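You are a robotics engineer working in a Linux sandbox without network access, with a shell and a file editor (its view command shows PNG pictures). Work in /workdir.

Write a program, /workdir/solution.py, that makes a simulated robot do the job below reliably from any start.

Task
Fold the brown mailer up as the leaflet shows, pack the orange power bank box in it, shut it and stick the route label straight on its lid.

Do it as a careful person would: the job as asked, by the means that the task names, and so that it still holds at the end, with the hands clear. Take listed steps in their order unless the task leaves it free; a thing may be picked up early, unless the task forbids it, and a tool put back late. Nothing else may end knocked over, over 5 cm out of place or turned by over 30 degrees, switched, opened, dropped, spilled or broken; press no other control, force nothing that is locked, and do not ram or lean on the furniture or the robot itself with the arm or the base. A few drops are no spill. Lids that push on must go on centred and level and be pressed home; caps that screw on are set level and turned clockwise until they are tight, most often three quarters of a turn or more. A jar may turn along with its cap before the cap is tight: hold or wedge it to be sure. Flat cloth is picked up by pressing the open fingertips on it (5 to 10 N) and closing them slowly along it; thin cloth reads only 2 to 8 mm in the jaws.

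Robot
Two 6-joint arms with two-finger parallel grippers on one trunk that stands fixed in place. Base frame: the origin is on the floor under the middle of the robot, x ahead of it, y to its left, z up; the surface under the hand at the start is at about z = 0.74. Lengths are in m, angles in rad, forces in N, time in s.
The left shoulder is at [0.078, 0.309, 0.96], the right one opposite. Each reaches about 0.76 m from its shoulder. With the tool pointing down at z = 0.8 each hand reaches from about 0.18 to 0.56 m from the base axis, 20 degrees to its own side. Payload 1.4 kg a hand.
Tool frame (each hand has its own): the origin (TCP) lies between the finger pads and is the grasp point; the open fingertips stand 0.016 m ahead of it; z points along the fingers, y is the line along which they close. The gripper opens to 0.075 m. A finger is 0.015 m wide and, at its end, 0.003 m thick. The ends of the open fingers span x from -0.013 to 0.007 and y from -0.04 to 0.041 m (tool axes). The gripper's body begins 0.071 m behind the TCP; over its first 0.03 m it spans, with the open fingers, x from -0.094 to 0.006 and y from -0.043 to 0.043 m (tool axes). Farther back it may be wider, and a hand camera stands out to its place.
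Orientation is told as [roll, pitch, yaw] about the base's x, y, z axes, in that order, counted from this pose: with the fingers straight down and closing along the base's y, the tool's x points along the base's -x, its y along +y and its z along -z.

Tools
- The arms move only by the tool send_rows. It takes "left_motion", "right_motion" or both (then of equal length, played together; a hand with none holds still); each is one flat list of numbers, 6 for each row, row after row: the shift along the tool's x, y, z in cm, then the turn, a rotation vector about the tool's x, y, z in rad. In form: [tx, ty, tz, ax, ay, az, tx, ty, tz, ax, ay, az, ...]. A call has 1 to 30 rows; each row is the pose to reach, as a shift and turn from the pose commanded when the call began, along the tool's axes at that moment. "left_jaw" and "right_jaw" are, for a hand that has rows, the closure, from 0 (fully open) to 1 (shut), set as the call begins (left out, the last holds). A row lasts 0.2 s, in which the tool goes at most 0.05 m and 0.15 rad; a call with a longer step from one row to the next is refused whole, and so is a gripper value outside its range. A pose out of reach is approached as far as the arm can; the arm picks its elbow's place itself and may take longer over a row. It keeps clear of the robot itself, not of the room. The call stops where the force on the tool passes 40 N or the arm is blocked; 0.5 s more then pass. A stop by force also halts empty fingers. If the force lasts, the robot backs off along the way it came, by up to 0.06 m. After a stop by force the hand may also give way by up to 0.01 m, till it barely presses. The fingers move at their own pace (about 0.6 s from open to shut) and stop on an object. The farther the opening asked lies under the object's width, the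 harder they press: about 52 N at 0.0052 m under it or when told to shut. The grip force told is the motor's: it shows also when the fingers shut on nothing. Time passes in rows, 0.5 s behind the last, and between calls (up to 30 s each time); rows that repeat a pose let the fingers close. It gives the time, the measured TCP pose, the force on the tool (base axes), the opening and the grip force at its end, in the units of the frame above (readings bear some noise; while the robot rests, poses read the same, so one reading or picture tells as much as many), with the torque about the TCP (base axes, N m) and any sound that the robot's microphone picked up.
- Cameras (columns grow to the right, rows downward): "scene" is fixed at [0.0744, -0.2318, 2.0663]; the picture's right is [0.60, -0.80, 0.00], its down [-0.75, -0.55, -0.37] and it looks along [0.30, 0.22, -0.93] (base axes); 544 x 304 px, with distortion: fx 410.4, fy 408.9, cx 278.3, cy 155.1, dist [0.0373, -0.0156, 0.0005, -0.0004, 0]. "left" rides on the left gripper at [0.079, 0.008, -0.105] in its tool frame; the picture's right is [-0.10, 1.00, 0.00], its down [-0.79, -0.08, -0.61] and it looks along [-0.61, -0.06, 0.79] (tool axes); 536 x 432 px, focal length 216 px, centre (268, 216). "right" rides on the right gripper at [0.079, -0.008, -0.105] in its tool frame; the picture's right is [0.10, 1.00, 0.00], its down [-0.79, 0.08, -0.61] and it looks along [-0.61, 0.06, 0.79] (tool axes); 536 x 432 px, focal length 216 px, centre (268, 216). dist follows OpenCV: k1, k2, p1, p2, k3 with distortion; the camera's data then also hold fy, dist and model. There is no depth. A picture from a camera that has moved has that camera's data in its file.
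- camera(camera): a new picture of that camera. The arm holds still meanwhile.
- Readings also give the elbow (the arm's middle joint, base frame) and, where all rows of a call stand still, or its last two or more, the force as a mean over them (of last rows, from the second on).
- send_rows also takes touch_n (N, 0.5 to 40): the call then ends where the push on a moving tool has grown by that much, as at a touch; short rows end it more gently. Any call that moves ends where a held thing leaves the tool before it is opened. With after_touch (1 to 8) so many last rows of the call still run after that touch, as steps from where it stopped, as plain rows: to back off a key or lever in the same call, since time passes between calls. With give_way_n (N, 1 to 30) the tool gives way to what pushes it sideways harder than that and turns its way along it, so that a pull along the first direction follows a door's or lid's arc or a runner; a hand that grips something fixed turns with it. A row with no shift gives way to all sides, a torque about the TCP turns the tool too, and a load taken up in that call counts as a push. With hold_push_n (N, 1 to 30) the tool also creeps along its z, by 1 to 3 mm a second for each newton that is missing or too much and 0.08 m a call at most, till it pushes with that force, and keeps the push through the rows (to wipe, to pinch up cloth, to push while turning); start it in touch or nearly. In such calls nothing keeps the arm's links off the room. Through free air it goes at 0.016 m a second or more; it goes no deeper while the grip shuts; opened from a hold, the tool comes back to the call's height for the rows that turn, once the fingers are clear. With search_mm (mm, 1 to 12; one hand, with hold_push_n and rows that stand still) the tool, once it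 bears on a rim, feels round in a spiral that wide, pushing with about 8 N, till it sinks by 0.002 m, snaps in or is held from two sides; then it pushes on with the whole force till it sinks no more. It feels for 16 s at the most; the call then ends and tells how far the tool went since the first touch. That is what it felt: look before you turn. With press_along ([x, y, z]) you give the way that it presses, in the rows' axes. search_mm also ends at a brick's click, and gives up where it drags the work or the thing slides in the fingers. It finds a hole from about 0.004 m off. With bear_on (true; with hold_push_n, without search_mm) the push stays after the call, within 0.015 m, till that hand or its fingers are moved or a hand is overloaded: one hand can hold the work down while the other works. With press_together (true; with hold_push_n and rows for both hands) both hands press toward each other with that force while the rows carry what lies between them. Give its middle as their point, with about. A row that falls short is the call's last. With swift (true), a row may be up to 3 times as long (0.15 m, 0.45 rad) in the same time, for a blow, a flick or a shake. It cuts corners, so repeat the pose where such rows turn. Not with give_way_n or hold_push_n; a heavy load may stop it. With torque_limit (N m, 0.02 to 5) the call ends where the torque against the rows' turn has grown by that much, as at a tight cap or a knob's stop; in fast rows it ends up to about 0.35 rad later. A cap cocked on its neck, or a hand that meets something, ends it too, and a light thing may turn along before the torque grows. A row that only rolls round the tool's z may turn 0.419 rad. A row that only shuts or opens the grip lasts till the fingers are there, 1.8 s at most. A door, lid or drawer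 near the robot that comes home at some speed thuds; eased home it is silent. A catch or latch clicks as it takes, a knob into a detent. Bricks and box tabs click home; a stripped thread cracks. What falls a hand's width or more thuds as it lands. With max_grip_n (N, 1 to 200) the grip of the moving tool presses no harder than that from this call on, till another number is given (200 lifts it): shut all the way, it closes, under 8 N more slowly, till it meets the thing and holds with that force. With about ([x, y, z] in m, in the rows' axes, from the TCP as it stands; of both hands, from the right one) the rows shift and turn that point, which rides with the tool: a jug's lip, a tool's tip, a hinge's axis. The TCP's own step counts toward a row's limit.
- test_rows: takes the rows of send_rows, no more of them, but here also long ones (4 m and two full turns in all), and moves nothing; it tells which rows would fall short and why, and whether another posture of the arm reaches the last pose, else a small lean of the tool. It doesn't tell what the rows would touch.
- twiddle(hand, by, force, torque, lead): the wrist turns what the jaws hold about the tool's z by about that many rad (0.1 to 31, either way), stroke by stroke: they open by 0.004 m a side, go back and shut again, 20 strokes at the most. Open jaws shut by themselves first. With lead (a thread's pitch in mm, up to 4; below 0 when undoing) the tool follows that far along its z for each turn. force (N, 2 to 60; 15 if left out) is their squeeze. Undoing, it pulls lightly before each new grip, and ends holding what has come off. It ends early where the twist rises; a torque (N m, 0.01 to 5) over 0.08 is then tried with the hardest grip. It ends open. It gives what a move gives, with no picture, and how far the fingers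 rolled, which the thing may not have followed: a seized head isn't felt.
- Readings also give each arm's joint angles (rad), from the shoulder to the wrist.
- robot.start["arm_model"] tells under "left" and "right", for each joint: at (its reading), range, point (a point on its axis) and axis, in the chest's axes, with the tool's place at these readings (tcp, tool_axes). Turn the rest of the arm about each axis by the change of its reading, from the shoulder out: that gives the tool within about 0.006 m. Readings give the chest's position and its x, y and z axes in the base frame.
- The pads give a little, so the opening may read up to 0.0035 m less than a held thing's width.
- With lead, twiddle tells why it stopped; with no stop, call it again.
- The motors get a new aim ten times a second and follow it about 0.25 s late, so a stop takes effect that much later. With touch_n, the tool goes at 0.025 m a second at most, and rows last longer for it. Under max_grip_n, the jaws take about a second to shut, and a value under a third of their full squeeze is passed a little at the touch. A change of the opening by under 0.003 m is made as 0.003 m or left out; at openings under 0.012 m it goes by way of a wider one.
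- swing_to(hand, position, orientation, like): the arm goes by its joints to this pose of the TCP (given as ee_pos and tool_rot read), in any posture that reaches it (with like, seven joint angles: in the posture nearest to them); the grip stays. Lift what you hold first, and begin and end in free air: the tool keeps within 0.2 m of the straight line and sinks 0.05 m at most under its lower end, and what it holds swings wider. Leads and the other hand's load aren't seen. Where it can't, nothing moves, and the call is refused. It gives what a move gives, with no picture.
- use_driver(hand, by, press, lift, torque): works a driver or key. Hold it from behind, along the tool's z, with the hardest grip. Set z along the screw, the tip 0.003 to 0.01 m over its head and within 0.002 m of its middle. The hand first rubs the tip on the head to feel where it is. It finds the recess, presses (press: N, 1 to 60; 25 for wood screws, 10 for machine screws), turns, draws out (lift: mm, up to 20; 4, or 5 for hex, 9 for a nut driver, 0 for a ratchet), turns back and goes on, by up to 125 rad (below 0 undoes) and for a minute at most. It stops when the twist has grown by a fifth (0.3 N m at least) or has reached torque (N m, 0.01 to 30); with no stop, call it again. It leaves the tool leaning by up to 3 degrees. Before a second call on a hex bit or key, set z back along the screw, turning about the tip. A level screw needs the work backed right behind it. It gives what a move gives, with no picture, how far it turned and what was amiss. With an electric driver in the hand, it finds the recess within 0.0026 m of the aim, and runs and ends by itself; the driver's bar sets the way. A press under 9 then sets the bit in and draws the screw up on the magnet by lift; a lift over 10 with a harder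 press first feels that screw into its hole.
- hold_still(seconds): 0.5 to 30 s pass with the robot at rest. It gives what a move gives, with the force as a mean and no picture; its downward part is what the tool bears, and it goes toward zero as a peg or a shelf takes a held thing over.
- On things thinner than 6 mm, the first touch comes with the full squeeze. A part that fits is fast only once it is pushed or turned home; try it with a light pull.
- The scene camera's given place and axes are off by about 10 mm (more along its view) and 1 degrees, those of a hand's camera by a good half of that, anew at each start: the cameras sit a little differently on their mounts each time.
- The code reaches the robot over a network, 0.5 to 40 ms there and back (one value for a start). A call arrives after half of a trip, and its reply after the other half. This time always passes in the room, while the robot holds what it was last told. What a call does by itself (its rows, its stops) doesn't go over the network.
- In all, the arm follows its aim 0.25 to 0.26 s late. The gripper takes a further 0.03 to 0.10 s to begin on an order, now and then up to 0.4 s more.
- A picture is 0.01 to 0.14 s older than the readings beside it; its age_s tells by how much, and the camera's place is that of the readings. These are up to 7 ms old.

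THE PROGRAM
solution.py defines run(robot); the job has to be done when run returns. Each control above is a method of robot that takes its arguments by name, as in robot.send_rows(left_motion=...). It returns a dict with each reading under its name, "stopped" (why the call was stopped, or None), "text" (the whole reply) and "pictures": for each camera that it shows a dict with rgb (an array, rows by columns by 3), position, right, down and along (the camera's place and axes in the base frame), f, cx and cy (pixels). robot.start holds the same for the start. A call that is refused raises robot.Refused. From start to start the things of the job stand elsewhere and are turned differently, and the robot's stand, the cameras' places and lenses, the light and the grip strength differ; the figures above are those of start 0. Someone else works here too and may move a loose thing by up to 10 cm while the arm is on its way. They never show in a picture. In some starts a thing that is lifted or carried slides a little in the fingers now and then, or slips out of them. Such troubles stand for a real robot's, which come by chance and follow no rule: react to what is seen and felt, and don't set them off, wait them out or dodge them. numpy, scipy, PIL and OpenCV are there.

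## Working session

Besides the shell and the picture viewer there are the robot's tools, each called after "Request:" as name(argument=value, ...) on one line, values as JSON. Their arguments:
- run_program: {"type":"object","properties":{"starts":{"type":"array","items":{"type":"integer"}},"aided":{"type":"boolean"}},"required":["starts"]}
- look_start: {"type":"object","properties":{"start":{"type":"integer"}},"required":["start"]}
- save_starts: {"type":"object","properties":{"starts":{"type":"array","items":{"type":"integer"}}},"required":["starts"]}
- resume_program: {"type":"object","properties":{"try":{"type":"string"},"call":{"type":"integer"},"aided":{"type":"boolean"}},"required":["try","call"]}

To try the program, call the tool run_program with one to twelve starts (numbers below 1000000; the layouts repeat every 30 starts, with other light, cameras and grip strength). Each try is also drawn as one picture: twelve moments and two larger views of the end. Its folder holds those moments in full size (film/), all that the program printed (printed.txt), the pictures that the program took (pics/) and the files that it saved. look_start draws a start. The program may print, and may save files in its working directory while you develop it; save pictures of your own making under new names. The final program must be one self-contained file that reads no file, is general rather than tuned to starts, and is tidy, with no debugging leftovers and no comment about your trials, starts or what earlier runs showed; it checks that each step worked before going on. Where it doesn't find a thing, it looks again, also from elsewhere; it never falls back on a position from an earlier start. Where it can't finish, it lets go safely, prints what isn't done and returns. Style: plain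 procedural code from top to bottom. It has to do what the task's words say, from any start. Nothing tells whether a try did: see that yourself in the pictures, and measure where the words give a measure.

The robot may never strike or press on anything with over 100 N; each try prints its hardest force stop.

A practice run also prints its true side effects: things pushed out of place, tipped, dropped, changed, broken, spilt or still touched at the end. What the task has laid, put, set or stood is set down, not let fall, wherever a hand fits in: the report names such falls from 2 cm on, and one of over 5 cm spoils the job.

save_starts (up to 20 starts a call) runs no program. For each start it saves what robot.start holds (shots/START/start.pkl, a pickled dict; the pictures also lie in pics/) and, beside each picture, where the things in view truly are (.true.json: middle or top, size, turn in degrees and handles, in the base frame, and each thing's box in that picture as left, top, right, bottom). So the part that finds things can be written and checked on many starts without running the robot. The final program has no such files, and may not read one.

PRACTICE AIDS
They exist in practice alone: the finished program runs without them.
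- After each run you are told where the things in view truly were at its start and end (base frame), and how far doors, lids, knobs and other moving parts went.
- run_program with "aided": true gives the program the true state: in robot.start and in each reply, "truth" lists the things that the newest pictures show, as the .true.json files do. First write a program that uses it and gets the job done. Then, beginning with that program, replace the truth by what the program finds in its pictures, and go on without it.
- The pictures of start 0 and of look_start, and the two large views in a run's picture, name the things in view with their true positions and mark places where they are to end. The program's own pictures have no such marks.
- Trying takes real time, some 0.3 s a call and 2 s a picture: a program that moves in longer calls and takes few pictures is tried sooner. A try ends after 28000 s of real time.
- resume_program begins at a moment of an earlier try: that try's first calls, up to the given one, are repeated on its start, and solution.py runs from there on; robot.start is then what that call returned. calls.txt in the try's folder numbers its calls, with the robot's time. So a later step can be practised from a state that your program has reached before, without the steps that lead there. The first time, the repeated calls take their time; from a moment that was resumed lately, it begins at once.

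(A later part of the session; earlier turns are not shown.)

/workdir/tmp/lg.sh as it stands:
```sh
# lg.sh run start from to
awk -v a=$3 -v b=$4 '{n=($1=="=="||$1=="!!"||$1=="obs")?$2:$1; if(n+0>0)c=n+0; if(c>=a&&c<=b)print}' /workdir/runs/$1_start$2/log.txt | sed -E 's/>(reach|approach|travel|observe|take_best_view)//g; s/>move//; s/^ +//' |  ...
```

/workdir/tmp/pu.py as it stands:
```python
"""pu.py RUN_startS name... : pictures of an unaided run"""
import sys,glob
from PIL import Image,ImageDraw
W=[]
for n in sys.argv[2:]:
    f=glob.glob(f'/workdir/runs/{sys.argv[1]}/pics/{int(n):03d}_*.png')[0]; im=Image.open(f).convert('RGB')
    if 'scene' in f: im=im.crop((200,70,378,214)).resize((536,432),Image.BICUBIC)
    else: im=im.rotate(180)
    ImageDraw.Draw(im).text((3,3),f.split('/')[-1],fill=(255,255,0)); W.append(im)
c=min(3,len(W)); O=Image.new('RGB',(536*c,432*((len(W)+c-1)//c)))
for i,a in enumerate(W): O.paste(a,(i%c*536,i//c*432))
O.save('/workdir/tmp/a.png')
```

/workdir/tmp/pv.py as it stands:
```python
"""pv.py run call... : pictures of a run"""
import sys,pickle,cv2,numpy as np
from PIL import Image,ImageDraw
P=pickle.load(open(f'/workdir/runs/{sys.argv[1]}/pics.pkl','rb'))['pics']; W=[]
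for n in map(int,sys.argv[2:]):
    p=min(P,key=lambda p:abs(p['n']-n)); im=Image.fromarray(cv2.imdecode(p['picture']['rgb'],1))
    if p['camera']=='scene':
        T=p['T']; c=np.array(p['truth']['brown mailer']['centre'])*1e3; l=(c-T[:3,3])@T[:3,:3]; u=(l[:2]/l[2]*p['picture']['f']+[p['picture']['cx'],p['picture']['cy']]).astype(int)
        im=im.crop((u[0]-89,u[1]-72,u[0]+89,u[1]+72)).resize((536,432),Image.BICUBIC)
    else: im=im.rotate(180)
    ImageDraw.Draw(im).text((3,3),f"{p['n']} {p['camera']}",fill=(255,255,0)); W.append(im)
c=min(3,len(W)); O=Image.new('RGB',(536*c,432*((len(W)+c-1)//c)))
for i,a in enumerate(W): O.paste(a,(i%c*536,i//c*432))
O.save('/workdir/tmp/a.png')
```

```bash
cd /workdir && for s in 211 255; do a=$(grep '^== .*shut_lid' runs/112_start$s/log.txt | head -1 | cut -d' ' -f2); bash tmp/lg.sh 112 $s $a $((a+28)) 200 | sed 's/pack_and_shut:2958>//'; done; bash tmp/lg.sh 112 233 702 729 200 | sed 's/pack_and_shut:2958>//'; bash tmp/lg.sh 112 233 755 782 200 | sed 's/pack_and_shut:2958>//'
```

```text
obs 554 slr err(1,0,-0) 
== 554 shut_lid at (428,127,-85) t=941 cpu=81
plan 16 bearing=169 rise=51 roll=7 bearing=-54 rise=45 roll=-9
555 shut_lid>make_room>park r(589,-143,233)e(135,24,-0)g24/0 L3:38 
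556 shut_lid>make_room>park r(603,-278,234)e(1,-2,0)g24/0 
557 shut_lid l(-24,66,100)e(-4,-6,-6)g0/37 
558 shut_lid r(-12,23,195)e(-2,1,2)g0/36 
obs 561 slr err(2,-1,-0) 
562 shut_lid l(-23,65,100)e(-4,-5,-5)g0/36 r(-8,18,174)e(-1,-2,-3)g0/36 tu=66
563 shut_lid>drive l(-27,52,105)e(-0,-1,-1)g0/36 r(-9,-1,166)e(0,-2,-2)g0/36 li=11 tu=72
564 shut_lid>drive l(-30,42,103)e(-0,1,-1)g0/36 r(-9,-22,150)e(1,-2,-1)g0/36 li=22 tu=79
565 shut_lid>drive l(-29,34,101)e(-0,1,0)g0/36 r(-9,-32,133)e(6,-1,4)g0/36 li=30 tu=89
obs 568 slr err(1,-1,-0) 
569 shut_lid>drive l(-29,26,95)e(-0,-0,-1)g0/36 r(-9,-40,109)e(2,-2,0)g0/36 li=42 tu=100
570 shut_lid>drive l(-30,19,97)e(-5,1,2)g0/36 r(-7,-39,99)e(1,-4,2)g0/36 li=47 tu=106
571 shut_lid>drive l(-28,19,91)e(-1,0,-4)g0/36 r(-17,-41,95)e(-1,8,2)g0/36 li=49 box(-2,3,-1) bank(422,131,758,97,0)
572 shut_lid>drive l(-27,21,93)e(1,0,-1)g0/36 r(-17,-41,95)e(0,7,3)g0/36 li=48
573 shut_lid>drive l(-27,17,92)e(2,-1,2)g0/36 r(-14,-45,84)e(1,3,4)g0/36 li=52
574 shut_lid>drive l(-28,12,85)e(1,-1,-0)g0/36 r(-7,-50,68)e(1,-3,0)g0/36 li=62
575 shut_lid>drive l(-27,12,85)e(4,-0,5)g0/36 r(-5,-49,68)e(5,-5,1)g0/36 
576 shut_lid l(-28,6,70)e(5,0,-3)g0/36 r(-11,-85,87)e(-2,0,-1)g0/36 li=79 tu=99
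577 shut_lid l(-28,5,59)e(7,2,-3)g0/36 li=91 tu=88
578 shut_lid>wait 
579 shut_lid l(-26,4,120)e(7,-0,3)g0/36 
580 shut_lid>check_lid l(-118,-19,110)e(1,-1,-3)g0/36 
fit 601 [0.029, 0.168, 0.01]
obs 609 slr err(0,1,-0) 
== 609 shut_lid at (452,110,-82) t=1013 cpu=97
plan 19 bearing=172 rise=51 roll=-2 bearing=-55 rise=40 roll=-19
610 shut_lid>make_room>park r(572,-327,229)e(1,-1,1)g24/0 
611 shut_lid l(-31,70,104)e(-1,1,-1)g0/36 
612 shut_lid r(-11,25,191)e(-1,-1,-2)g0/35 
obs 615 slr err(1,0,-0) 
616 shut_lid l(-29,69,104)e(-1,0,-2)g0/35 r(-8,21,175)e(2,-3,-2)g0/35 
617 shut_lid>drive l(-31,52,105)e(-0,1,-0)g0/35 r(-9,1,168)e(2,-2,-0)g0/35 li=11 tu=69
618 shut_lid>drive l(-29,43,103)e(1,-0,-1)g0/35 r(-11,-23,149)e(-1,-0,-3)g0/35 li=20 tu=82
619 shut_lid>drive l(-29,36,102)e(1,0,1)g0/36 r(-11,-33,132)e(4,0,3)g0/35 li=28 tu=90
obs 622 slr err(1,0,-0) 
623 shut_lid>drive l(-30,28,97)e(1,1,0)g0/35 r(-9,-41,108)e(2,-2,-1)g0/35 li=40 tu=100
624 shut_lid>drive l(-29,24,96)e(-2,-1,1)g0/35 r(-9,-37,99)e(3,-2,1)g0/35 li=43 tu=109
625 shut_lid>drive l(-28,25,94)e(-0,-1,-1)g0/36 r(-10,-38,91)e(-2,-2,-2)g0/36 li=45 tu=111
626 shut_lid>drive l(-29,25,94)e(1,-1,-1)g0/35 r(-14,-36,94)e(-0,3,3)g0/35 
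627 shut_lid>drive l(-29,24,92)e(4,-0,1)g0/36 r(-14,-38,84)e(1,3,4)g0/35 li=48 tu=114
628 shut_lid>drive l(-29,18,84)e(2,0,-2)g0/35 r(-12,-43,68)e(1,1,-0)g0/35 li=59
629 shut_lid>drive l(-30,18,81)e(5,1,2)g0/35 r(-11,-48,65)e(-0,-0,-2)g0/36 li=62 tu=107
630 shut_lid l(-30,16,75)e(10,2,2)g0/35 r(-16,-79,89)e(-2,4,1)g0/35 li=73 tu=103
631 shut_lid l(-30,13,60)e(10,3,-2)g0/35 li=91 tu=88
632 shut_lid>wait 
633 shut_lid l(-29,10,121)e(8,1,4)g0/35 
634 shut_lid>check_lid l(-123,-10,108)e(-1,1,-2)g0/35 
fit 530 [0.029, 0.162, 0.077]
obs 637 slr err(-0,0,1) li91/87
== 637 take_label at (450,110,-81) t=1058 cpu=101
plan 23 _=30 bearing=-26 side=-1 bearing=154 rise=68 roll=-24
obs 702 sl err(1,-1,-0) 
== 702 shut_lid at (421,125,-80) t=1192 cpu=128
plan 11 bearing=148 rise=52 roll=10 bearing=-46 rise=35 roll=-26
703 shut_lid l(-29,28,100)e(-1,-1,-3)g0/35 
704 shut_lid r(-13,-65,130)e(-2,1,-1)g0/36 
obs 707 slr err(1,-1,0) wi+89/85
708 shut_lid l(-29,29,101)e(-0,-1,-3)g0/35 r(-10,-59,111)e(-2,-2,-6)g0/35 tu=60
709 shut_lid>drive l(-30,22,93)e(-1,-0,-1)g0/35 r(-11,-56,109)e(-0,-1,-3)g0/36 tu=65
710 shut_lid>drive l(-30,23,93)e(1,0,-1)g0/36 r(-10,-57,105)e(-1,-1,-3)g0/36 li=54
711 shut_lid>drive l(-30,21,93)e(0,0,0)g0/35 r(-10,-57,98)e(-1,-2,-1)g0/36 li=57 tu=72
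obs 714 slr err(1,-1,0) wi+89/83
715 shut_lid>drive l(-32,8,87)e(-1,2,-1)g0/35 r(-10,-55,88)e(7,-1,4)g0/35 li=62 tu=77 box(1,10,-0) bank(429,130,758,101,0)
716 shut_lid>drive l(-31,5,87)e(1,2,-1)g0/35 r(-9,-55,84)e(7,-2,5)g0/36 li=64 tu=79 box(0,6,1) bank(435,130,758,102,0)
717 shut_lid>drive l(-31,2,83)e(-1,1,-5)g0/35 r(-11,-55,78)e(3,-1,2)g0/35 li=68 tu=81
718 shut_lid>drive l(-30,-1,84)e(-3,1,-4)g0/35 r(-13,-55,79)e(3,2,3)g0/36 
719 shut_lid>drive l(-29,-6,87)e(-6,-1,-1)g0/35 r(-16,-54,82)e(4,5,6)g0/35 tu=79 box(-1,2,-0)
720 shut_lid>drive l(-29,-6,85)e(-2,-1,1)g0/35 r(-13,-55,79)e(8,2,11)g0/35 bank(438,132,758,102,0)
721 shut_lid>drive l(-29,-7,81)e(1,-0,3)g0/35 r(-11,-57,76)e(10,0,9)g0/36 li=72 tu=71 box(1,3,-0)
722 shut_lid l(-30,-12,67)e(1,2,-5)g0/35 r(-18,-97,89)e(-1,4,0)g0/35 li=84 tu=64
723 shut_lid l(-30,-12,68)e(6,2,6)g0/35 L4:10 li=86 tu=49
724 shut_lid>wait tu=44
725 shut_lid l(-28,-11,120)e(6,-0,2)g0/35 li=53 tu=53
726 shut_lid>check_lid r(87,-61,154)e(2,-1,-0)g0/36 
obs 729 slr err(1,-1,-1) wi+89/82
!! 729 shut_lid went wrong: the lid has not stayed shut
obs 755 sl err(0,-0,-1) wi+89/75
== 755 shut_lid at (442,130,-79) t=1267 cpu=140
plan 9 bearing=152 rise=50 roll=13 bearing=-53 rise=42 roll=-37
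756 shut_lid l(-30,30,102)e(-0,1,-1)g0/34 
757 shut_lid r(-13,-64,132)e(-2,1,-1)g0/36 
obs 760 slr err(1,-0,-1) wi+89/75
761 shut_lid l(-29,30,103)e(0,0,1)g0/36 r(-11,-60,117)e(-3,-1,-1)g0/35 
762 shut_lid>drive l(-29,22,94)e(-2,0,-0)g0/35 r(-11,-58,107)e(-2,-1,-1)g0/35 tu=62
763 shut_lid>drive l(-28,23,94)e(1,-0,1)g0/34 r(-10,-58,101)e(-1,-2,-4)g0/36 li=56 tu=67
764 shut_lid>drive l(-29,18,92)e(-1,-0,-1)g0/35 r(-10,-56,96)e(2,-3,-1)g0/35 li=58 tu=71 box(-0,3,2) bank(442,132,758,103,0)
obs 767 slr err(1,-2,-1) wi+89/75
768 shut_lid>drive l(-29,9,86)e(2,2,-1)g0/35 r(-9,-57,87)e(6,-0,6)g0/35 li=63 tu=76 box(-1,10,0) bank(451,135,758,103,0)
769 shut_lid>drive l(-29,6,85)e(-0,2,-2)g0/35 r(-9,-55,79)e(3,-1,2)g0/35 li=66 tu=81 box(-1,2,0)
770 shut_lid>drive l(-30,3,84)e(-1,2,-3)g0/35 r(-10,-53,76)e(3,0,3)g0/36 tu=88 bank(455,136,758,103,0)
771 shut_lid>drive l(-29,2,85)e(-1,1,-3)g0/35 r(-14,-52,79)e(4,3,5)g0/35 box(1,3,1)
772 shut_lid>drive l(-28,1,86)e(-2,-0,-2)g0/35 r(-13,-52,79)e(4,3,5)g0/35 tu=84
773 shut_lid>drive l(-28,-3,85)e(-2,0,1)g0/35 r(-14,-55,78)e(5,5,10)g0/35 li=68 box(-0,2,-0)
774 shut_lid>drive l(-28,-6,78)e(-1,-0,-2)g0/36 r(-10,-55,75)e(10,1,8)g0/36 li=75 tu=69
775 shut_lid l(-28,-8,68)e(2,1,-5)g0/35 r(-15,-94,91)e(-0,3,2)g0/35 li=84 tu=63
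776 shut_lid l(-28,-8,67)e(7,2,6)g0/35 L4:12 li=86 tu=48
777 shut_lid>wait tu=42
778 shut_lid l(-26,-9,120)e(7,-1,3)g0/34 li=53 tu=53
779 shut_lid>check_lid l(-114,-7,103)e(0,2,-3)g0/35 
obs 782 slr err(1,-2,-0) wi+89/75
!! 782 shut_lid went wrong: the lid has not stayed shut
```

```bash
cd /workdir && sed -n 1,260p src/c_motion.py
```

```text
# ---------------------------------------------------------------- moving

def way(p, R, tip=TIP, push=(0, 0, 0)):
    """A waypoint: the tool's point `tip` lies at p, its axes are R, and it bears on things with `push`."""
    return SimpleNamespace(p=np.array(p, float), R=R, tip=np.array(tip, float), push=np.array(push, float))


def placed(frame, ways):
    """Waypoints given in a frame, in the base frame."""
    R = frame[..., :3, :3]
    return [way(frame[..., :3, 3] + rotated(R, w.p), R @ w.R, w.tip, rotated(R, w.push)) for w in ways]


def shifted(w, by=0, back=0):
    """A waypoint without its push, shifted, and drawn back along the fingers."""
    return way(w.p + by - back * w.R[..., 2], w.R, w.tip)


def way_now(hand):
    T = forward(hand, S.arm[hand].q)
    return way(apply(T, TIP), T[:3, :3])


def pose_of(w):
    return pose(w.p - rotated(w.R, w.tip), w.R)


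def take_readings(reply):
    for hand in HANDS:
        arm = S.arm[hand]
        R = Rotation.from_euler('xyz', reply[hand + '_tool_rot']).as_matrix() @ DOWN
        arm.read = motor_angles(hand, pose(np.array(reply[hand + '_ee_pos']) * 1e3, R))
        if not np.abs(arm.read - np.array(reply[hand + '_joint angles'])[JOINTS]).max() < 0.004:
            arm.read = np.array(reply[hand + '_joint angles'])[JOINTS]
        arm.gap, arm.squeeze = reply[hand + '_finger_gap'] * 1e3, reply[hand + '_finger_force']
    S.clicks += 'click' in reply['text']


def restart_from_readings(hand, command=None):
    """Plan on from where the arm is; `command` is the pose that it was last told, if not that same one."""
    arm = S.arm[hand]
    arm.command = told_pose(hand, arm.read) if command is None else command
    arm.aim, arm.lead = arm.read, np.nan_to_num(motor_angles(hand, arm.command) - arm.read)
    arm.q, arm.push, arm.extra = arm.read + misreading(hand, arm.read), np.zeros(3), 0


def where_it_fell_short(hand, poses, text):
    """The command that a call left a hand with, when one of its rows could not be finished."""
    row = int(re.search(r'out of reach.*?row (\d+)', text)[1])
    short = re.search(hand + r' hand out of reach.*?short by ([\d.]+) m and ([\d.]+) rad', text)
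    step = difference(poses[row - 1], poses[row])
    lacking = 1e3 * float(short[1]) + 300 * float(short[2]) if short else 0
    return nudged(poses[row], step * min(1, lacking / (np.linalg.norm(step[:3]) + 300 * np.linalg.norm(step[3:]) + 0.1)))


def note_mishap(hand):
    S.arm[hand].mishaps = np.vstack([S.arm[hand].mishaps, S.arm[hand].read])


def send(aims, jaws=None, **options):
    """Run the motors through lists of aims, leading each joint by the lag that its friction causes."""
    poses, sources = {hand: [S.arm[hand].command] for hand in aims}, []
    for k in range(len(next(iter(aims.values())))):
        steps = {}
        for hand in aims:
            arm, change = S.arm[hand], aims[hand][k] - S.arm[hand].aim
            arm.aim = aims[hand][k]
            lead = trailing(hand, arm.aim, change) + np.sign(change) * BACKLASH
            arm.lead = np.where(np.abs(change) > 3e-4, lead, arm.lead)
            steps[hand] = difference(told_pose(hand, np.clip(arm.aim + arm.lead, LOW, HIGH)), poses[hand][-1])
        rows = 1 + int(max(max(np.linalg.norm(d[:3]) / 48, np.linalg.norm(d[3:]) / 0.145) for d in steps.values()))
        sources += [k] * rows
        for hand, step in steps.items():
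            poses[hand] += [nudged(poses[hand][-1], step * (i + 1) / rows) for i in range(rows)]
    for first in range(0, len(sources), 30):
        call = dict(options)
        for hand in aims:
            batch = inverse(S.arm[hand].command) @ np.array(poses[hand][1:][first:first + 30])
            S.arm[hand].command = poses[hand][1:][first:first + 30][-1]
            call[hand + '_motion'] = np.c_[batch[:, :3, 3] / 10, to_rotvec(batch[:, :3, :3])].ravel().tolist()
            if hand in (jaws or {}):
                call[hand + '_jaw'] = float(1 - jaws[hand] / OPEN)
        try:
            reply = S.robot.send_rows(**call)
        except S.robot.Refused as reason:
            for hand in aims:
                restart_from_readings(hand, poses[hand][first])
            raise Failed(reason)
        take_readings(reply)
        for hand in aims:
            if re.search(f'{hand} hand(.: the force|.: the arm| out of reach)', reply['text']):
                note_mishap(hand)
        if reply['stopped']:
            for hand in HANDS:
                S.arm[hand].command, S.arm[hand].lost = told_pose(hand, S.arm[hand].read), True
            cut = re.search(r'row (\d+).*held thing left', reply['stopped'])
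            if cut and not any(S.arm[hand].busy and f'({hand} hand)' in reply['stopped'] for hand in HANDS):
                for hand in HANDS:
                    if hand not in aims and S.arm[hand].busy:
                        send({hand: [S.arm[hand].aim]})
                return send({hand: aims[hand][sources[first + int(cut[1]) - 1]:] for hand in aims}, jaws, **options)
            for hand in HANDS:
                restart_from_readings(hand)
            raise Failed(reply['stopped'])
        if 'out of reach' in reply['text']:
            reached = {hand: where_it_fell_short(hand, poses[hand][first:], reply['text']) for hand in aims}
            lacking = max(np.linalg.norm(difference(T, S.arm[hand].command) / spreads(2, 1)) for hand, T in reached.items())
            for hand in aims:
                if lacking > 1:
                    restart_from_readings(hand)
                S.arm[hand].command, S.arm[hand].lost = reached[hand], True
            if lacking > 1:
                raise Failed('the arm fell short of a pose')


def motor_aims(hand, q, tip=TIP, push=(0, 0, 0)):
    """What the motors must read for the arm to take postures and push there, short of counting as blocked."""
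    T, axes, points = chain(hand, q)
    torques = load_torques(axes, points, apply(T, tip), push)
    torques = torques / np.maximum(1, np.abs(torques / STIFFNESS).max(-1, keepdims=True) / 0.14)
    return q - misreading(hand, q) + torques * (1 / STIFFNESS + SAG)


def move(ways, speed=100, jaws=None, insist=False, **options):
    """Move one or both hands in straight lines through lists of waypoints; speed is in mm a second.

    With `insist`, the hands go on making up for what drive() has found them to lack.
    """
    for hand in ways:
        S.arm[hand].extra = S.arm[hand].extra * insist
    aims = {hand: [] for hand in ways}
    state = {hand: (S.arm[hand].q, S.arm[hand].push) for hand in ways}
    for i in range(max(map(len, ways.values()))):
        legs, rows = {}, 1
        for hand in ways:
            w, (q, push) = ways[hand][min(i, len(ways[hand]) - 1)], state[hand]
            begin = forward(hand, q) @ pose(w.tip)
            step = difference(pose(w.p, w.R), begin)
            legs[hand] = (w, begin, step, push)
            rows = max(rows, np.linalg.norm(step[:3]) / (0.2 * speed), np.linalg.norm(step[3:]) / 0.08,
                       np.linalg.norm(w.push - push) / 4)
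        shares = np.linspace(0, 1, int(np.ceil(rows - 1e-3)) + 1)[1:]
        for hand, (w, begin, step, push) in legs.items():
            q = posture(hand, np.array([nudged(begin, step * t) for t in shares]) @ pose(-w.tip))
            if joint_margin(q).min() < -0.03:
                raise Failed(f'the {hand} hand cannot reach {np.round(w.p)}')
            aims[hand] += list(motor_aims(hand, q, w.tip, push + (w.push - push) * shares[:, None]) + S.arm[hand].extra)
            state[hand] = (q[-1], w.push)
    for hand in ways:
        S.arm[hand].q, S.arm[hand].push = state[hand]
    send(aims, jaws, **options)


def drive(ways, most=20, speed=60):
    """Go through waypoints against a springy load, making up after each for what an arm lacks, by `most` mm at most."""
    for step in zip(*ways.values()):
        move({hand: [w] for hand, w in zip(ways, step)}, speed, insist=True)
        for hand, w in zip(ways, step):
            arm = S.arm[hand]
            extra = arm.extra + 0.8 * (arm.q - posture(hand, tool_pose(hand)))
            arm.extra = extra * min(1, most / max(np.linalg.norm(apply(forward(hand, arm.q + extra), w.tip) - w.p), 1))


def lag_of(hand):
    return np.linalg.norm(apply(tool_pose(hand), TIP) - way_now(hand).p)


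def check_arrival(hand, most):
    if lag_of(hand) > most:
        note_mishap(hand)
        raise Failed(f'the {hand} hand is held up on its way')


def bear_down(hand, ways, speed):
    """Go through waypoints that end in a push. Friction counts toward the force limit, so after a stop push less."""
    try:
        move({hand: ways}, speed)
    except Failed:
        move({hand: [way(ways[-1].p, ways[-1].R, ways[-1].tip, ways[-1].push / 2)]}, speed)
    check_arrival(hand, 20)


def set_jaws(hand, gap, force=None):
    options = {} if force is None else {'max_grip_n': force}
    send({hand: [S.arm[hand].aim]}, {hand: gap}, **options)


def wait(seconds):
    reply = S.robot.hold_still(seconds=seconds)
    take_readings(reply)
    if reply['stopped']:
        for hand in HANDS:
            restart_from_readings(hand)
            S.arm[hand].lost = True
        raise Failed(reply['stopped'])


def settle(hand):
    """In free air, take out what the arm still lacks to its aim."""
    arm = S.arm[hand]
    for _ in range(2):
        lacking = arm.aim - arm.read
        if np.linalg.norm(apply(forward(hand, arm.aim), TIP) - apply(forward(hand, arm.read), TIP)) < 1.5:
            return
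        lag, rest = arm.lead + lacking, trailing(hand, arm.aim, 0)
        friction = trailing(hand, arm.aim, 1) - rest
        turned_back = rest + np.sign(lacking) * np.clip(np.abs(lag - rest), 0.75 * friction, 1.25 * friction)
        arm.lead = np.where(lacking * (arm.lead - rest) > 0, lag, np.where(np.abs(lacking) > 0.003, turned_back, arm.lead))
        send({hand: [arm.aim]})


def clearance(hand, q, gap, blocks):
    """How far postures keep from the table, the trunk, the other arm and the blocks."""
    own = stance(hand, q, q - misreading(hand, q), gap)
    return np.minimum.reduce([gap_to_table(own[0]), gap_to_blocks(own[0], blocks), gap_to_body(own),
                              gap_between(own, stance_now(OTHER[hand]))])


def joint_path(hand, corners, per_row=1):
    """Postures along straight lines in joint space, so many to a row."""
    path = []
    for a, b in zip(corners, corners[1:]):
        probe = forward(hand, np.linspace(a, b, 9))
        length = np.linalg.norm(np.diff(probe[:, :3, 3], axis=0), axis=1).sum()
        rows = int(max(length / 38, np.linalg.norm(b - a) / 0.13)) + 1
        path += list(np.linspace(a, b, rows * per_row + 1)[1:])


def stopovers(hand, begin, goal, count):
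    """Random postures above and behind those on the direct way between two."""
    random = np.random.default_rng(S.failures)
    T = forward(hand, begin + (goal - begin) * np.clip(random.uniform(-1, 2, (count, 1)), 0, 1))
    fingers, spread = T[:, :3, 2], random.uniform(0.1, 1, (count, 1))
    shift = spread * (Z * random.uniform(0, 300, (count, 1)) + random.normal(0, 50, (count, 3)))
    tilt = spread * (np.cross(Z, fingers) * random.random((count, 1)) + random.normal(0, 0.25, (count, 3)))
    places = T[:, :3, 3] + shift - fingers * random.uniform(0, 90, (count, 1))
    q = posture(hand, pose(places, from_rotvec(tilt) @ T[:, :3, :3]))
    return q[joint_margin(q) > 0.05]


def free_path(hand, goal, gap, blocks):
    """A short path in joint space that keeps 25 mm clear, or near its two ends as far as they do."""
    ends = np.array([S.arm[hand].q, goal])
    room, places = clearance(hand, ends, gap, blocks), forward(hand, ends)[:, :3, 3]

    def is_free(q, gain):
        away = np.linalg.norm(forward(hand, q)[:, None, :3, 3] - places, axis=-1)
        return clearance(hand, q, gap, blocks) >= np.minimum(25, (room - 2 + gain * away).min(1))

    for count, gain in ((100, 0.1), (200, 0.03), (400, 0)):
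        nodes = stopovers(hand, *ends, count)
        nodes = np.vstack([ends, nodes[is_free(nodes, 2 * gain)]])
        cost = np.linalg.norm(nodes[:, None] - nodes, axis=-1) ** 1.2 + 0.4
        checked = set()
        for _ in range(400):
            lengths, toward = dijkstra(cost, indices=1, return_predecessors=True)
            if lengths[0] > 100:
                break
            route = [0]
```

```bash
cd /workdir && bash tmp/lg.sh 112 233 794 845 220 | sed 's/pack_and_shut:2958>//'; cat harness.py
```

```text
794 take_stock l(-28,-3,140)e(-1,-5,-4)g0/35 
obs 796 sl err(1,-1,-0) wi+89/75
== 796 open_lid at (463,134,-76) t=1326 cpu=146
plan -1 along=-7 side=1 lean=13 slant=-20 lid=-16 tuck=108
797 open_lid>hold_tuck l(18,-104,108)e(1,-9,-8)g70/0 L3:16 
798 open_lid>hold_tuck l(14,-105,107)e(-1,-5,-9)g70/0 L3:11 
obs 800 sl err(1,-1,-0) wi+89/75
801 open_lid>hold_tuck l(6,-61,110)e(1,1,-3)g70/0 
802 open_lid>hold_tuck l(8,-59,118)e(-0,-1,-1)g25/0 
803 open_lid>hold_tuck>grasp>set_jaws l(8,-62,122)e(1,-1,3)g2/27 tu=35 box(-0,4,-0) bank(461,137,758,104,0)
804 open_lid>hold_tuck>grasp>wait 
805 open_lid>hold_tuck l(9,-41,140)e(-6,2,-15)g2/26 li=36 tu=56 box(-5,82,1) bank(538,163,758,105,0)
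806 open_lid>wait 
807 open_lid>release_tuck l(4,-17,167)e(2,-3,-2)g2/27 li=23 tu=48 box(12,-57,-2) bank(486,137,760,103,1)
808 open_lid>release_tuck>set_jaws l(6,-21,163)e(-1,-1,-6)g24/0 li=29 box(-5,1,0) bank(487,142,758,103,0)
809 open_lid>release_tuck l(8,-43,182)e(1,-3,-1)g24/0 li=35 box(5,-15,-2) bank(472,133,758,101,0)
810 open_lid l(-44,-15,200)e(-0,0,-1)g24/0 li=42 tu=53
obs 812 sl err(1,0,-1) wi+89/75
== 812 open_lid at (480,131,-80) t=1362 cpu=148
plan 25 along=-7 side=1 lean=9 slant=-15 lid=-17 tuck=107
813 open_lid>hold_tuck l(8,-86,138)e(0,1,-3)g70/0 
obs 815 sl err(1,1,-1) wi+89/75
816 open_lid>hold_tuck l(6,-46,136)e(-0,1,0)g70/0 
817 open_lid>hold_tuck l(7,-43,139)e(-0,0,-1)g25/0 
818 open_lid>hold_tuck>grasp>set_jaws l(8,-44,143)e(1,-1,3)g2/26 li=40 tu=41 bank(475,133,758,100,0)
819 open_lid>hold_tuck>grasp>wait 
820 open_lid>hold_tuck l(8,21,139)e(-4,-1,-17)g2/26 li=62 tu=74 box(0,27,-1) tilt46 bank(534,146,771,100,46)
821 open_lid>wait tilt47
822 open_lid>release_tuck l(6,3,167)e(2,-3,-2)g2/26 li=28 tu=53 box(5,-17,-0) tilt11 bank(516,138,764,100,11)
823 open_lid>release_tuck>set_jaws l(5,2,164)e(-0,-2,-5)g24/0 li=30 tilt6 bank(514,137,761,100,6)
824 open_lid>release_tuck l(5,13,177)e(1,-1,-6)g25/0 li=26 tu=44 box(-1,-48,-11) tilt9 bank(469,125,762,89,9)
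825 open_lid l(-45,25,199)e(-1,2,-2)g24/0 li=44 tu=53 box(-2,9,5) bank(475,129,758,94,0)
obs 827 sl err(1,1,-0) wi+88/75
== 827 open_lid at (452,123,-86) t=1397 cpu=151
plan 17 along=-29 side=1 lean=22 slant=-20 lid=-14 tuck=106
828 open_lid>hold_tuck l(36,-92,140)e(-1,-1,-3)g70/0 
obs 830 sl err(1,1,-1) wi+88/75
831 open_lid>hold_tuck l(25,-50,132)e(-2,4,-2)g70/0 
832 open_lid>hold_tuck l(29,-45,137)e(-0,-0,-2)g25/0 li=42
833 open_lid>hold_tuck>grasp>set_jaws l(31,-43,143)e(2,-2,4)g2/26 tu=37 tilt3 bank(477,129,759,94,3)
834 open_lid>hold_tuck>grasp>wait tilt3
835 open_lid>hold_tuck l(31,24,138)e(-5,0,-19)g2/27 li=59 tu=79 box(-2,18,-0) tilt47 bank(498,133,772,94,47)
836 open_lid>wait li=57 tilt45
837 open_lid>release_tuck l(27,3,167)e(3,-4,-1)g2/26 li=32 tu=53 box(9,-7,-1) tilt14 bank(491,123,765,93,14)
838 open_lid>release_tuck>set_jaws l(28,0,163)e(-0,-1,-6)g24/0 tu=51 box(-4,0,0) tilt7 bank(490,127,761,93,7)
839 open_lid>release_tuck l(27,8,176)e(1,-2,-8)g25/1 li=26 tu=45 box(7,-41,-16) tilt10 bank(450,111,762,77,10)
840 open_lid l(-43,12,199)e(1,1,-2)g24/0 li=44 tu=53 box(-8,2,1) bank(451,118,758,78,0)
obs 842 sl err(0,1,-1) wi+88/73
== 842 open_lid at (427,120,-103) t=1429 cpu=153
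plan 1 along=-2 side=-1 lean=-55 slant=-17 lid=-15 tuck=108
843 open_lid>hold_tuck l(-21,-92,138)e(0,0,-2)g70/0 
obs 845 sl err(0,1,-0) wi+88/72
"""dev only: logs against the truth, snapshots for resume"""
import pickle,glob,copy,sys,time,os,traceback,io
import core
from core import *
np.set_printoptions(precision=0,suppress=True,linewidth=200)
TN={'front':'front wall','back':'back wall','lid':'lid','tuck':'tuck flap'}
for m,s in (('+','right '),('-','left ')):
    for a,b in (('front ear','front ear'),('back ear','back ear'),('outer','outer wall'),('top','wall top'),('inner','inner wall'),('wing','lid wing')): TN[a+m]=s+b
def short(k): return (''.join(w[0] for w in k.split()) if ' ' in k else k[:2])+(k[-1] if k[-1] in '+-' else '')
def true_mailer(T):
    t=T['brown mailer']; return mailer(on_table(*np.array(t['centre'][:2])*1e3,t['yaw']),{k:T.get('brown mailer '+TN[k],{}).get('now',0.) for k in NAMES[1:]})
def I(a): return '('+','.join('%.0f'%v for v in np.ravel(a))+')'
D=SimpleNamespace(n=0,t=0,truth={},fresh=set(),pics=[],snaps={},last={},box=None,obs=[],moves=[],dry=False,stop=None)
def log(*a):
    with open('log.txt','a') as f: print(*a,file=f)
def where():
    fr=[f for f in traceback.extract_stack() if f.filename.endswith('core.py')]
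    fr=[f for f in fr if f.name not in ('run','do_job','until','attempt','<lambda>') and not f.name.startswith('work_on')]
    return '>'.join(f'{f.name}:{f.lineno}' for f in fr[:1])+''.join('>'+f.name for f in fr[1:] if f.name!='send')
def changes():
    if 'brown mailer' not in D.truth: return ''
    m=true_mailer(D.truth); out=[f'{short(k)}={v:.0f}' for k,v in m.folds.items() if abs(v-D.last.get(k,0))>1.5 and not D.last.update({k:v})]
    if D.box is None: D.box=m.box
    d=inverse(D.box)@m.box
    if np.abs(d[:2,3]).max()>2 or abs(yaw_of(d))>1.5: out.append('box'+I([*d[:2,3],yaw_of(d)])); D.box=m.box
    t=D.truth['brown mailer']
    if t['tilt']>1: out.append('tilt%d'%t['tilt'])
    for k,name in (('orange power bank box','bank'),('route label','label')):
        if k in D.truth:
            t=D.truth[k]; v=np.r_[np.array(t['centre'])*1e3,t['yaw'],t['tilt']]
            if np.abs(v-D.last.get(k,0)).max()>2.5: out.append(name+I(v)); D.last[k]=v
    return ' '.join(out)
class Spy:
    def __init__(s,rb): s.rb=rb; s.start=rb.start; s.Refused=rb.Refused; s.take(rb.start)
    def take(s,r):
        if r.get('truth'): D.fresh={t['name'] for t in r['truth']}
        for t in r.get('truth',[]): D.truth[t['name']]=t
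        D.t=r.get('t',D.t)
    def __getattr__(s,name):
        def f(**k):
            r=getattr(s.rb,name)(**k); D.n+=name!='test_rows'; s.take(r); notes=[l[:400 if 'out of reach' in l else 120] for l in r.get('text','').split('\n') if re.search('heard|out of reach|stopped|leant',l)]
            hs=[h for h in HANDS if h+'_motion' in k]; tips=[]
            for h in hs:
                arm=S.arm[h]; keep=arm.read; arm.read=np.array(r[h+'_joint angles'])[JOINTS]
                if 'brown mailer' in D.truth: tips.append(h[0]+I(apply(inverse(true_mailer(D.truth).box)@tool_pose(h),TIP))+'e'+I(apply(tool_pose(h),TIP)-apply(forward(h,arm.q),TIP))+'g%.0f/%.0f'%(r[h+'_finger_gap']*1e3,r[h+'_finger_force'])+(' F'+I(r[h+'_contact_force']) if np.linalg.norm(r[h+'_contact_force'])>22 else ''))
                D.moves.append(dict(n=D.n,hand=h,aim=arm.aim.copy(),lead=np.copy(arm.lead),read=arm.read,push=arm.push,where=where(),rows=len(k[h+'_motion'])//6,stop=r['stopped'])); L=np.abs(arm.aim+arm.lead-arm.read)
                if L.max()>.1 and tips: tips[-1]+=' L%d:%.0f'%(L.argmax(),L.max()*100)
                arm.read=keep
            c=changes()
            if name!='camera' or c or notes: log(' ',D.n,where(),*tips,c,*notes)
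            if name=='camera':
                c=k['camera']; p=dict(r['pictures'][c]); p['rgb']=cv2.imencode('.png',np.asarray(p['rgb']))[1]
                D.pics.append(dict(n=D.n,camera=c,picture=p,T=S.scene if c=='scene' else tool_pose(c)@S.arm[c].mount,truth=copy.deepcopy(D.truth),fresh=set(D.fresh),where=where()))
            return r
        return f
def state():
    d={k:v for k,v in vars(S).items() if k not in ('robot','last_step','failed_step','tries')}; d['arm']={h:SimpleNamespace(**{k:v for k,v in vars(a).items() if k!='lens'}) for h,a in S.arm.items()}
    for h,a in S.arm.items(): d['arm'][h].lens=SimpleNamespace(**{k:v for k,v in vars(a.lens).items()}); d['arm'][h].lens.rgb=a.lens.rgb.shape
    return copy.deepcopy(d)
def snap(): D.snaps[D.n]=dict(S=state(),truth=copy.deepcopy(D.truth),t=D.t)
def save(): pickle.dump(D.snaps,open('snaps.pkl','wb')); pickle.dump(D.moves,open('moves.pkl','wb')); pickle.dump(dict(pics=D.pics,obs=D.obs),open('pics.pkl','wb'))
def wrap_fn(name,make): setattr(core,name,make(getattr(core,name)))
def errors():
    if 'brown mailer' not in D.truth: return ''
    t=true_mailer(D.truth); d=inverse(t.box)@S.mailer.box
    return 'err'+I([*d[:2,3],yaw_of(d)])+' '+' '.join(f"{short(k)}{v:.0f}/{S.mailer.folds[k]:.0f}"+('' if 'brown mailer '+TN[k] in D.fresh else '?') for k,v in t.folds.items() if abs(v-S.mailer.folds[k])>3.5 or k=='front' and v<30)
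class Stop(Exception): pass
def _attempt(f):
    def g(step,*a):
        if D.stop and D.stop(step.__name__,a): raise Stop()
        snap(); log('==',D.n,step.__name__,*[I([*x[:2,3],yaw_of(x)]) if np.ndim(x) else x for x in a],'at',I([*S.mailer.box[:2,3],yaw_of(S.mailer.box)]),'t=%.0f cpu=%.0f'%(D.t,time.process_time())); f(step,*a)
    return g
def _observe(f):
    def g(*a,**k):
        n=D.n
        try: f(*a,**k)
        finally: log('  obs',D.n,''.join(p['camera'][0] for p in D.pics if p['n']>n),errors())
    return g
def _track(f):
    def g(views,m,spread):
        r=f(views,m,spread); D.obs.append(dict(n=D.n,count=len(views),box=m.box,folds=m.folds,spread=spread,fit=(r.mailer.box,r.mailer.folds)))
        mf=[misfit(v,r.mailer) for v in views]
        if max(mf)>.02 or r.count<80: log('    fit',r.count,np.round(mf,3).tolist())
        return r
    return g
def _agreed(f):
    def g(p):
        os_=p.options if isinstance(p.options,tuple) else [p.options]
        log('    plan %.0f'%p.room,*[f'{k}={v:.0f}' for o in os_ for k,v in (o if isinstance(o,dict) else {'_':o}).items()]); return f(p)
    return g
def _solve(f):
    def g(s,t,b):
        r=f(s,t,b)
        if len(t)==2 and r>1.1: pickle.dump((s,t,b,S.arm),open('badcal.pkl','wb'))
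        if len(t)==2: log('    calibration',len(s),[v is not None for v in t.values()],'misfit %.2f'%r,errors())
        return r
    return g
def _print(*a): print(D.n,*a); log('!!',D.n,*a)
def install():
    for n,w in (('attempt',_attempt),('observe',_observe),('track_mailer',_track),('agreed',_agreed),('solve_calibration',_solve)): wrap_fn(n,w)
    core.print=_print
def stages(first):
    fs=[core.fold_walls,core.fold_sides,core.pack_and_shut,core.label_lid]
    return lambda: [f() for f in fs[first:]]
def gains_of(run):
    P=pickle.load(open(f'/workdir/runs/{run}/pics.pkl','rb'))['pics']
    G={c:[colour_gains(dict(rgb=cv2.imdecode(p['picture']['rgb'],1))) for p in P if p['camera']==c][:4] for c in ('scene',)+tuple(HANDS)}
    return {c:np.median(g,0) if g else np.ones(3) for c,g in G.items()}
def main(robot,res=None,stop=None,job=None):
    install(); D.stop=stop; spy=Spy(robot)
    try:
        if not res: core.run(spy)
        else:
            d=pickle.load(open(f'/workdir/runs/{res[0]}/snaps.pkl','rb'))[res[1]]; D.n=res[1]; now=dict(D.truth); D.truth={**d['truth'],**now}
            st=pickle.load(open('/workdir/shots/%d/start.pkl'%(int(res[0].split('start')[1])%30),'rb'))
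            S.label_taken=None; S.rock=0; S.label_off=False; vars(S).update(d['S']); S.robot=spy; S.last_step=S.failed_step=None; S.tries=collections.Counter(); S.clicks=0
            if 'gains' not in d['S']: S.gains=gains_of(res[0])
            for h in HANDS: vars(S.arm[h]).setdefault('mishaps',np.zeros((0,6))); vars(S.arm[h]).setdefault('parking',np.array([-.9,.05,1.74,1.36,1.57,-.36]))
            for h in HANDS:
                if hasattr(S.arm[h],'lens'): S.arm[h].lens.rgb=np.zeros(S.arm[h].lens.rgb,np.float32)
                else: S.arm[h].lens=view_of(st['pictures'][h],h,S.arm[h].mount)
            if 'fixed' not in d['S']:
                S.fixed={}
                for mk,v in S.locked.items():
                    if v: note_locked(mk)
                if S.mailer.folds['lid']>77: S.fixed|={'lid': 90.5, 'tuck': 88, 'wing+': 90, 'wing-': 90}
                S.mailer=folded(S.mailer,S.fixed)
            old={h:S.arm[h].read for h in HANDS}; take_readings(robot.start); log('resumed: joints differ %.0f'%(max(np.abs(old[h]-S.arm[h].read).max() for h in HANDS)*1e3),errors())
            try: (job or core.do_job)(); print('Done.')
            except Failed as e: _print('Not done:',e)
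    except Stop: snap(); log('== stop',D.n,'t=%.0f cpu=%.0f'%(D.t,time.process_time()))
    finally:
        snap(); save(); log('end',D.n,'t=%.0f cpu=%.0f'%(D.t,time.process_time()))
        os.system('cp /workdir/core.py .')
```

```bash
cd /workdir && python tmp/pv.py 112_start211 559 560 561 566 567 568 && cp tmp/a.png tmp/b.png && python tmp/pu.py 111_start211 632 633 634 647 648 649 673 674 675 688 689 690
```

```text
(no output)
```

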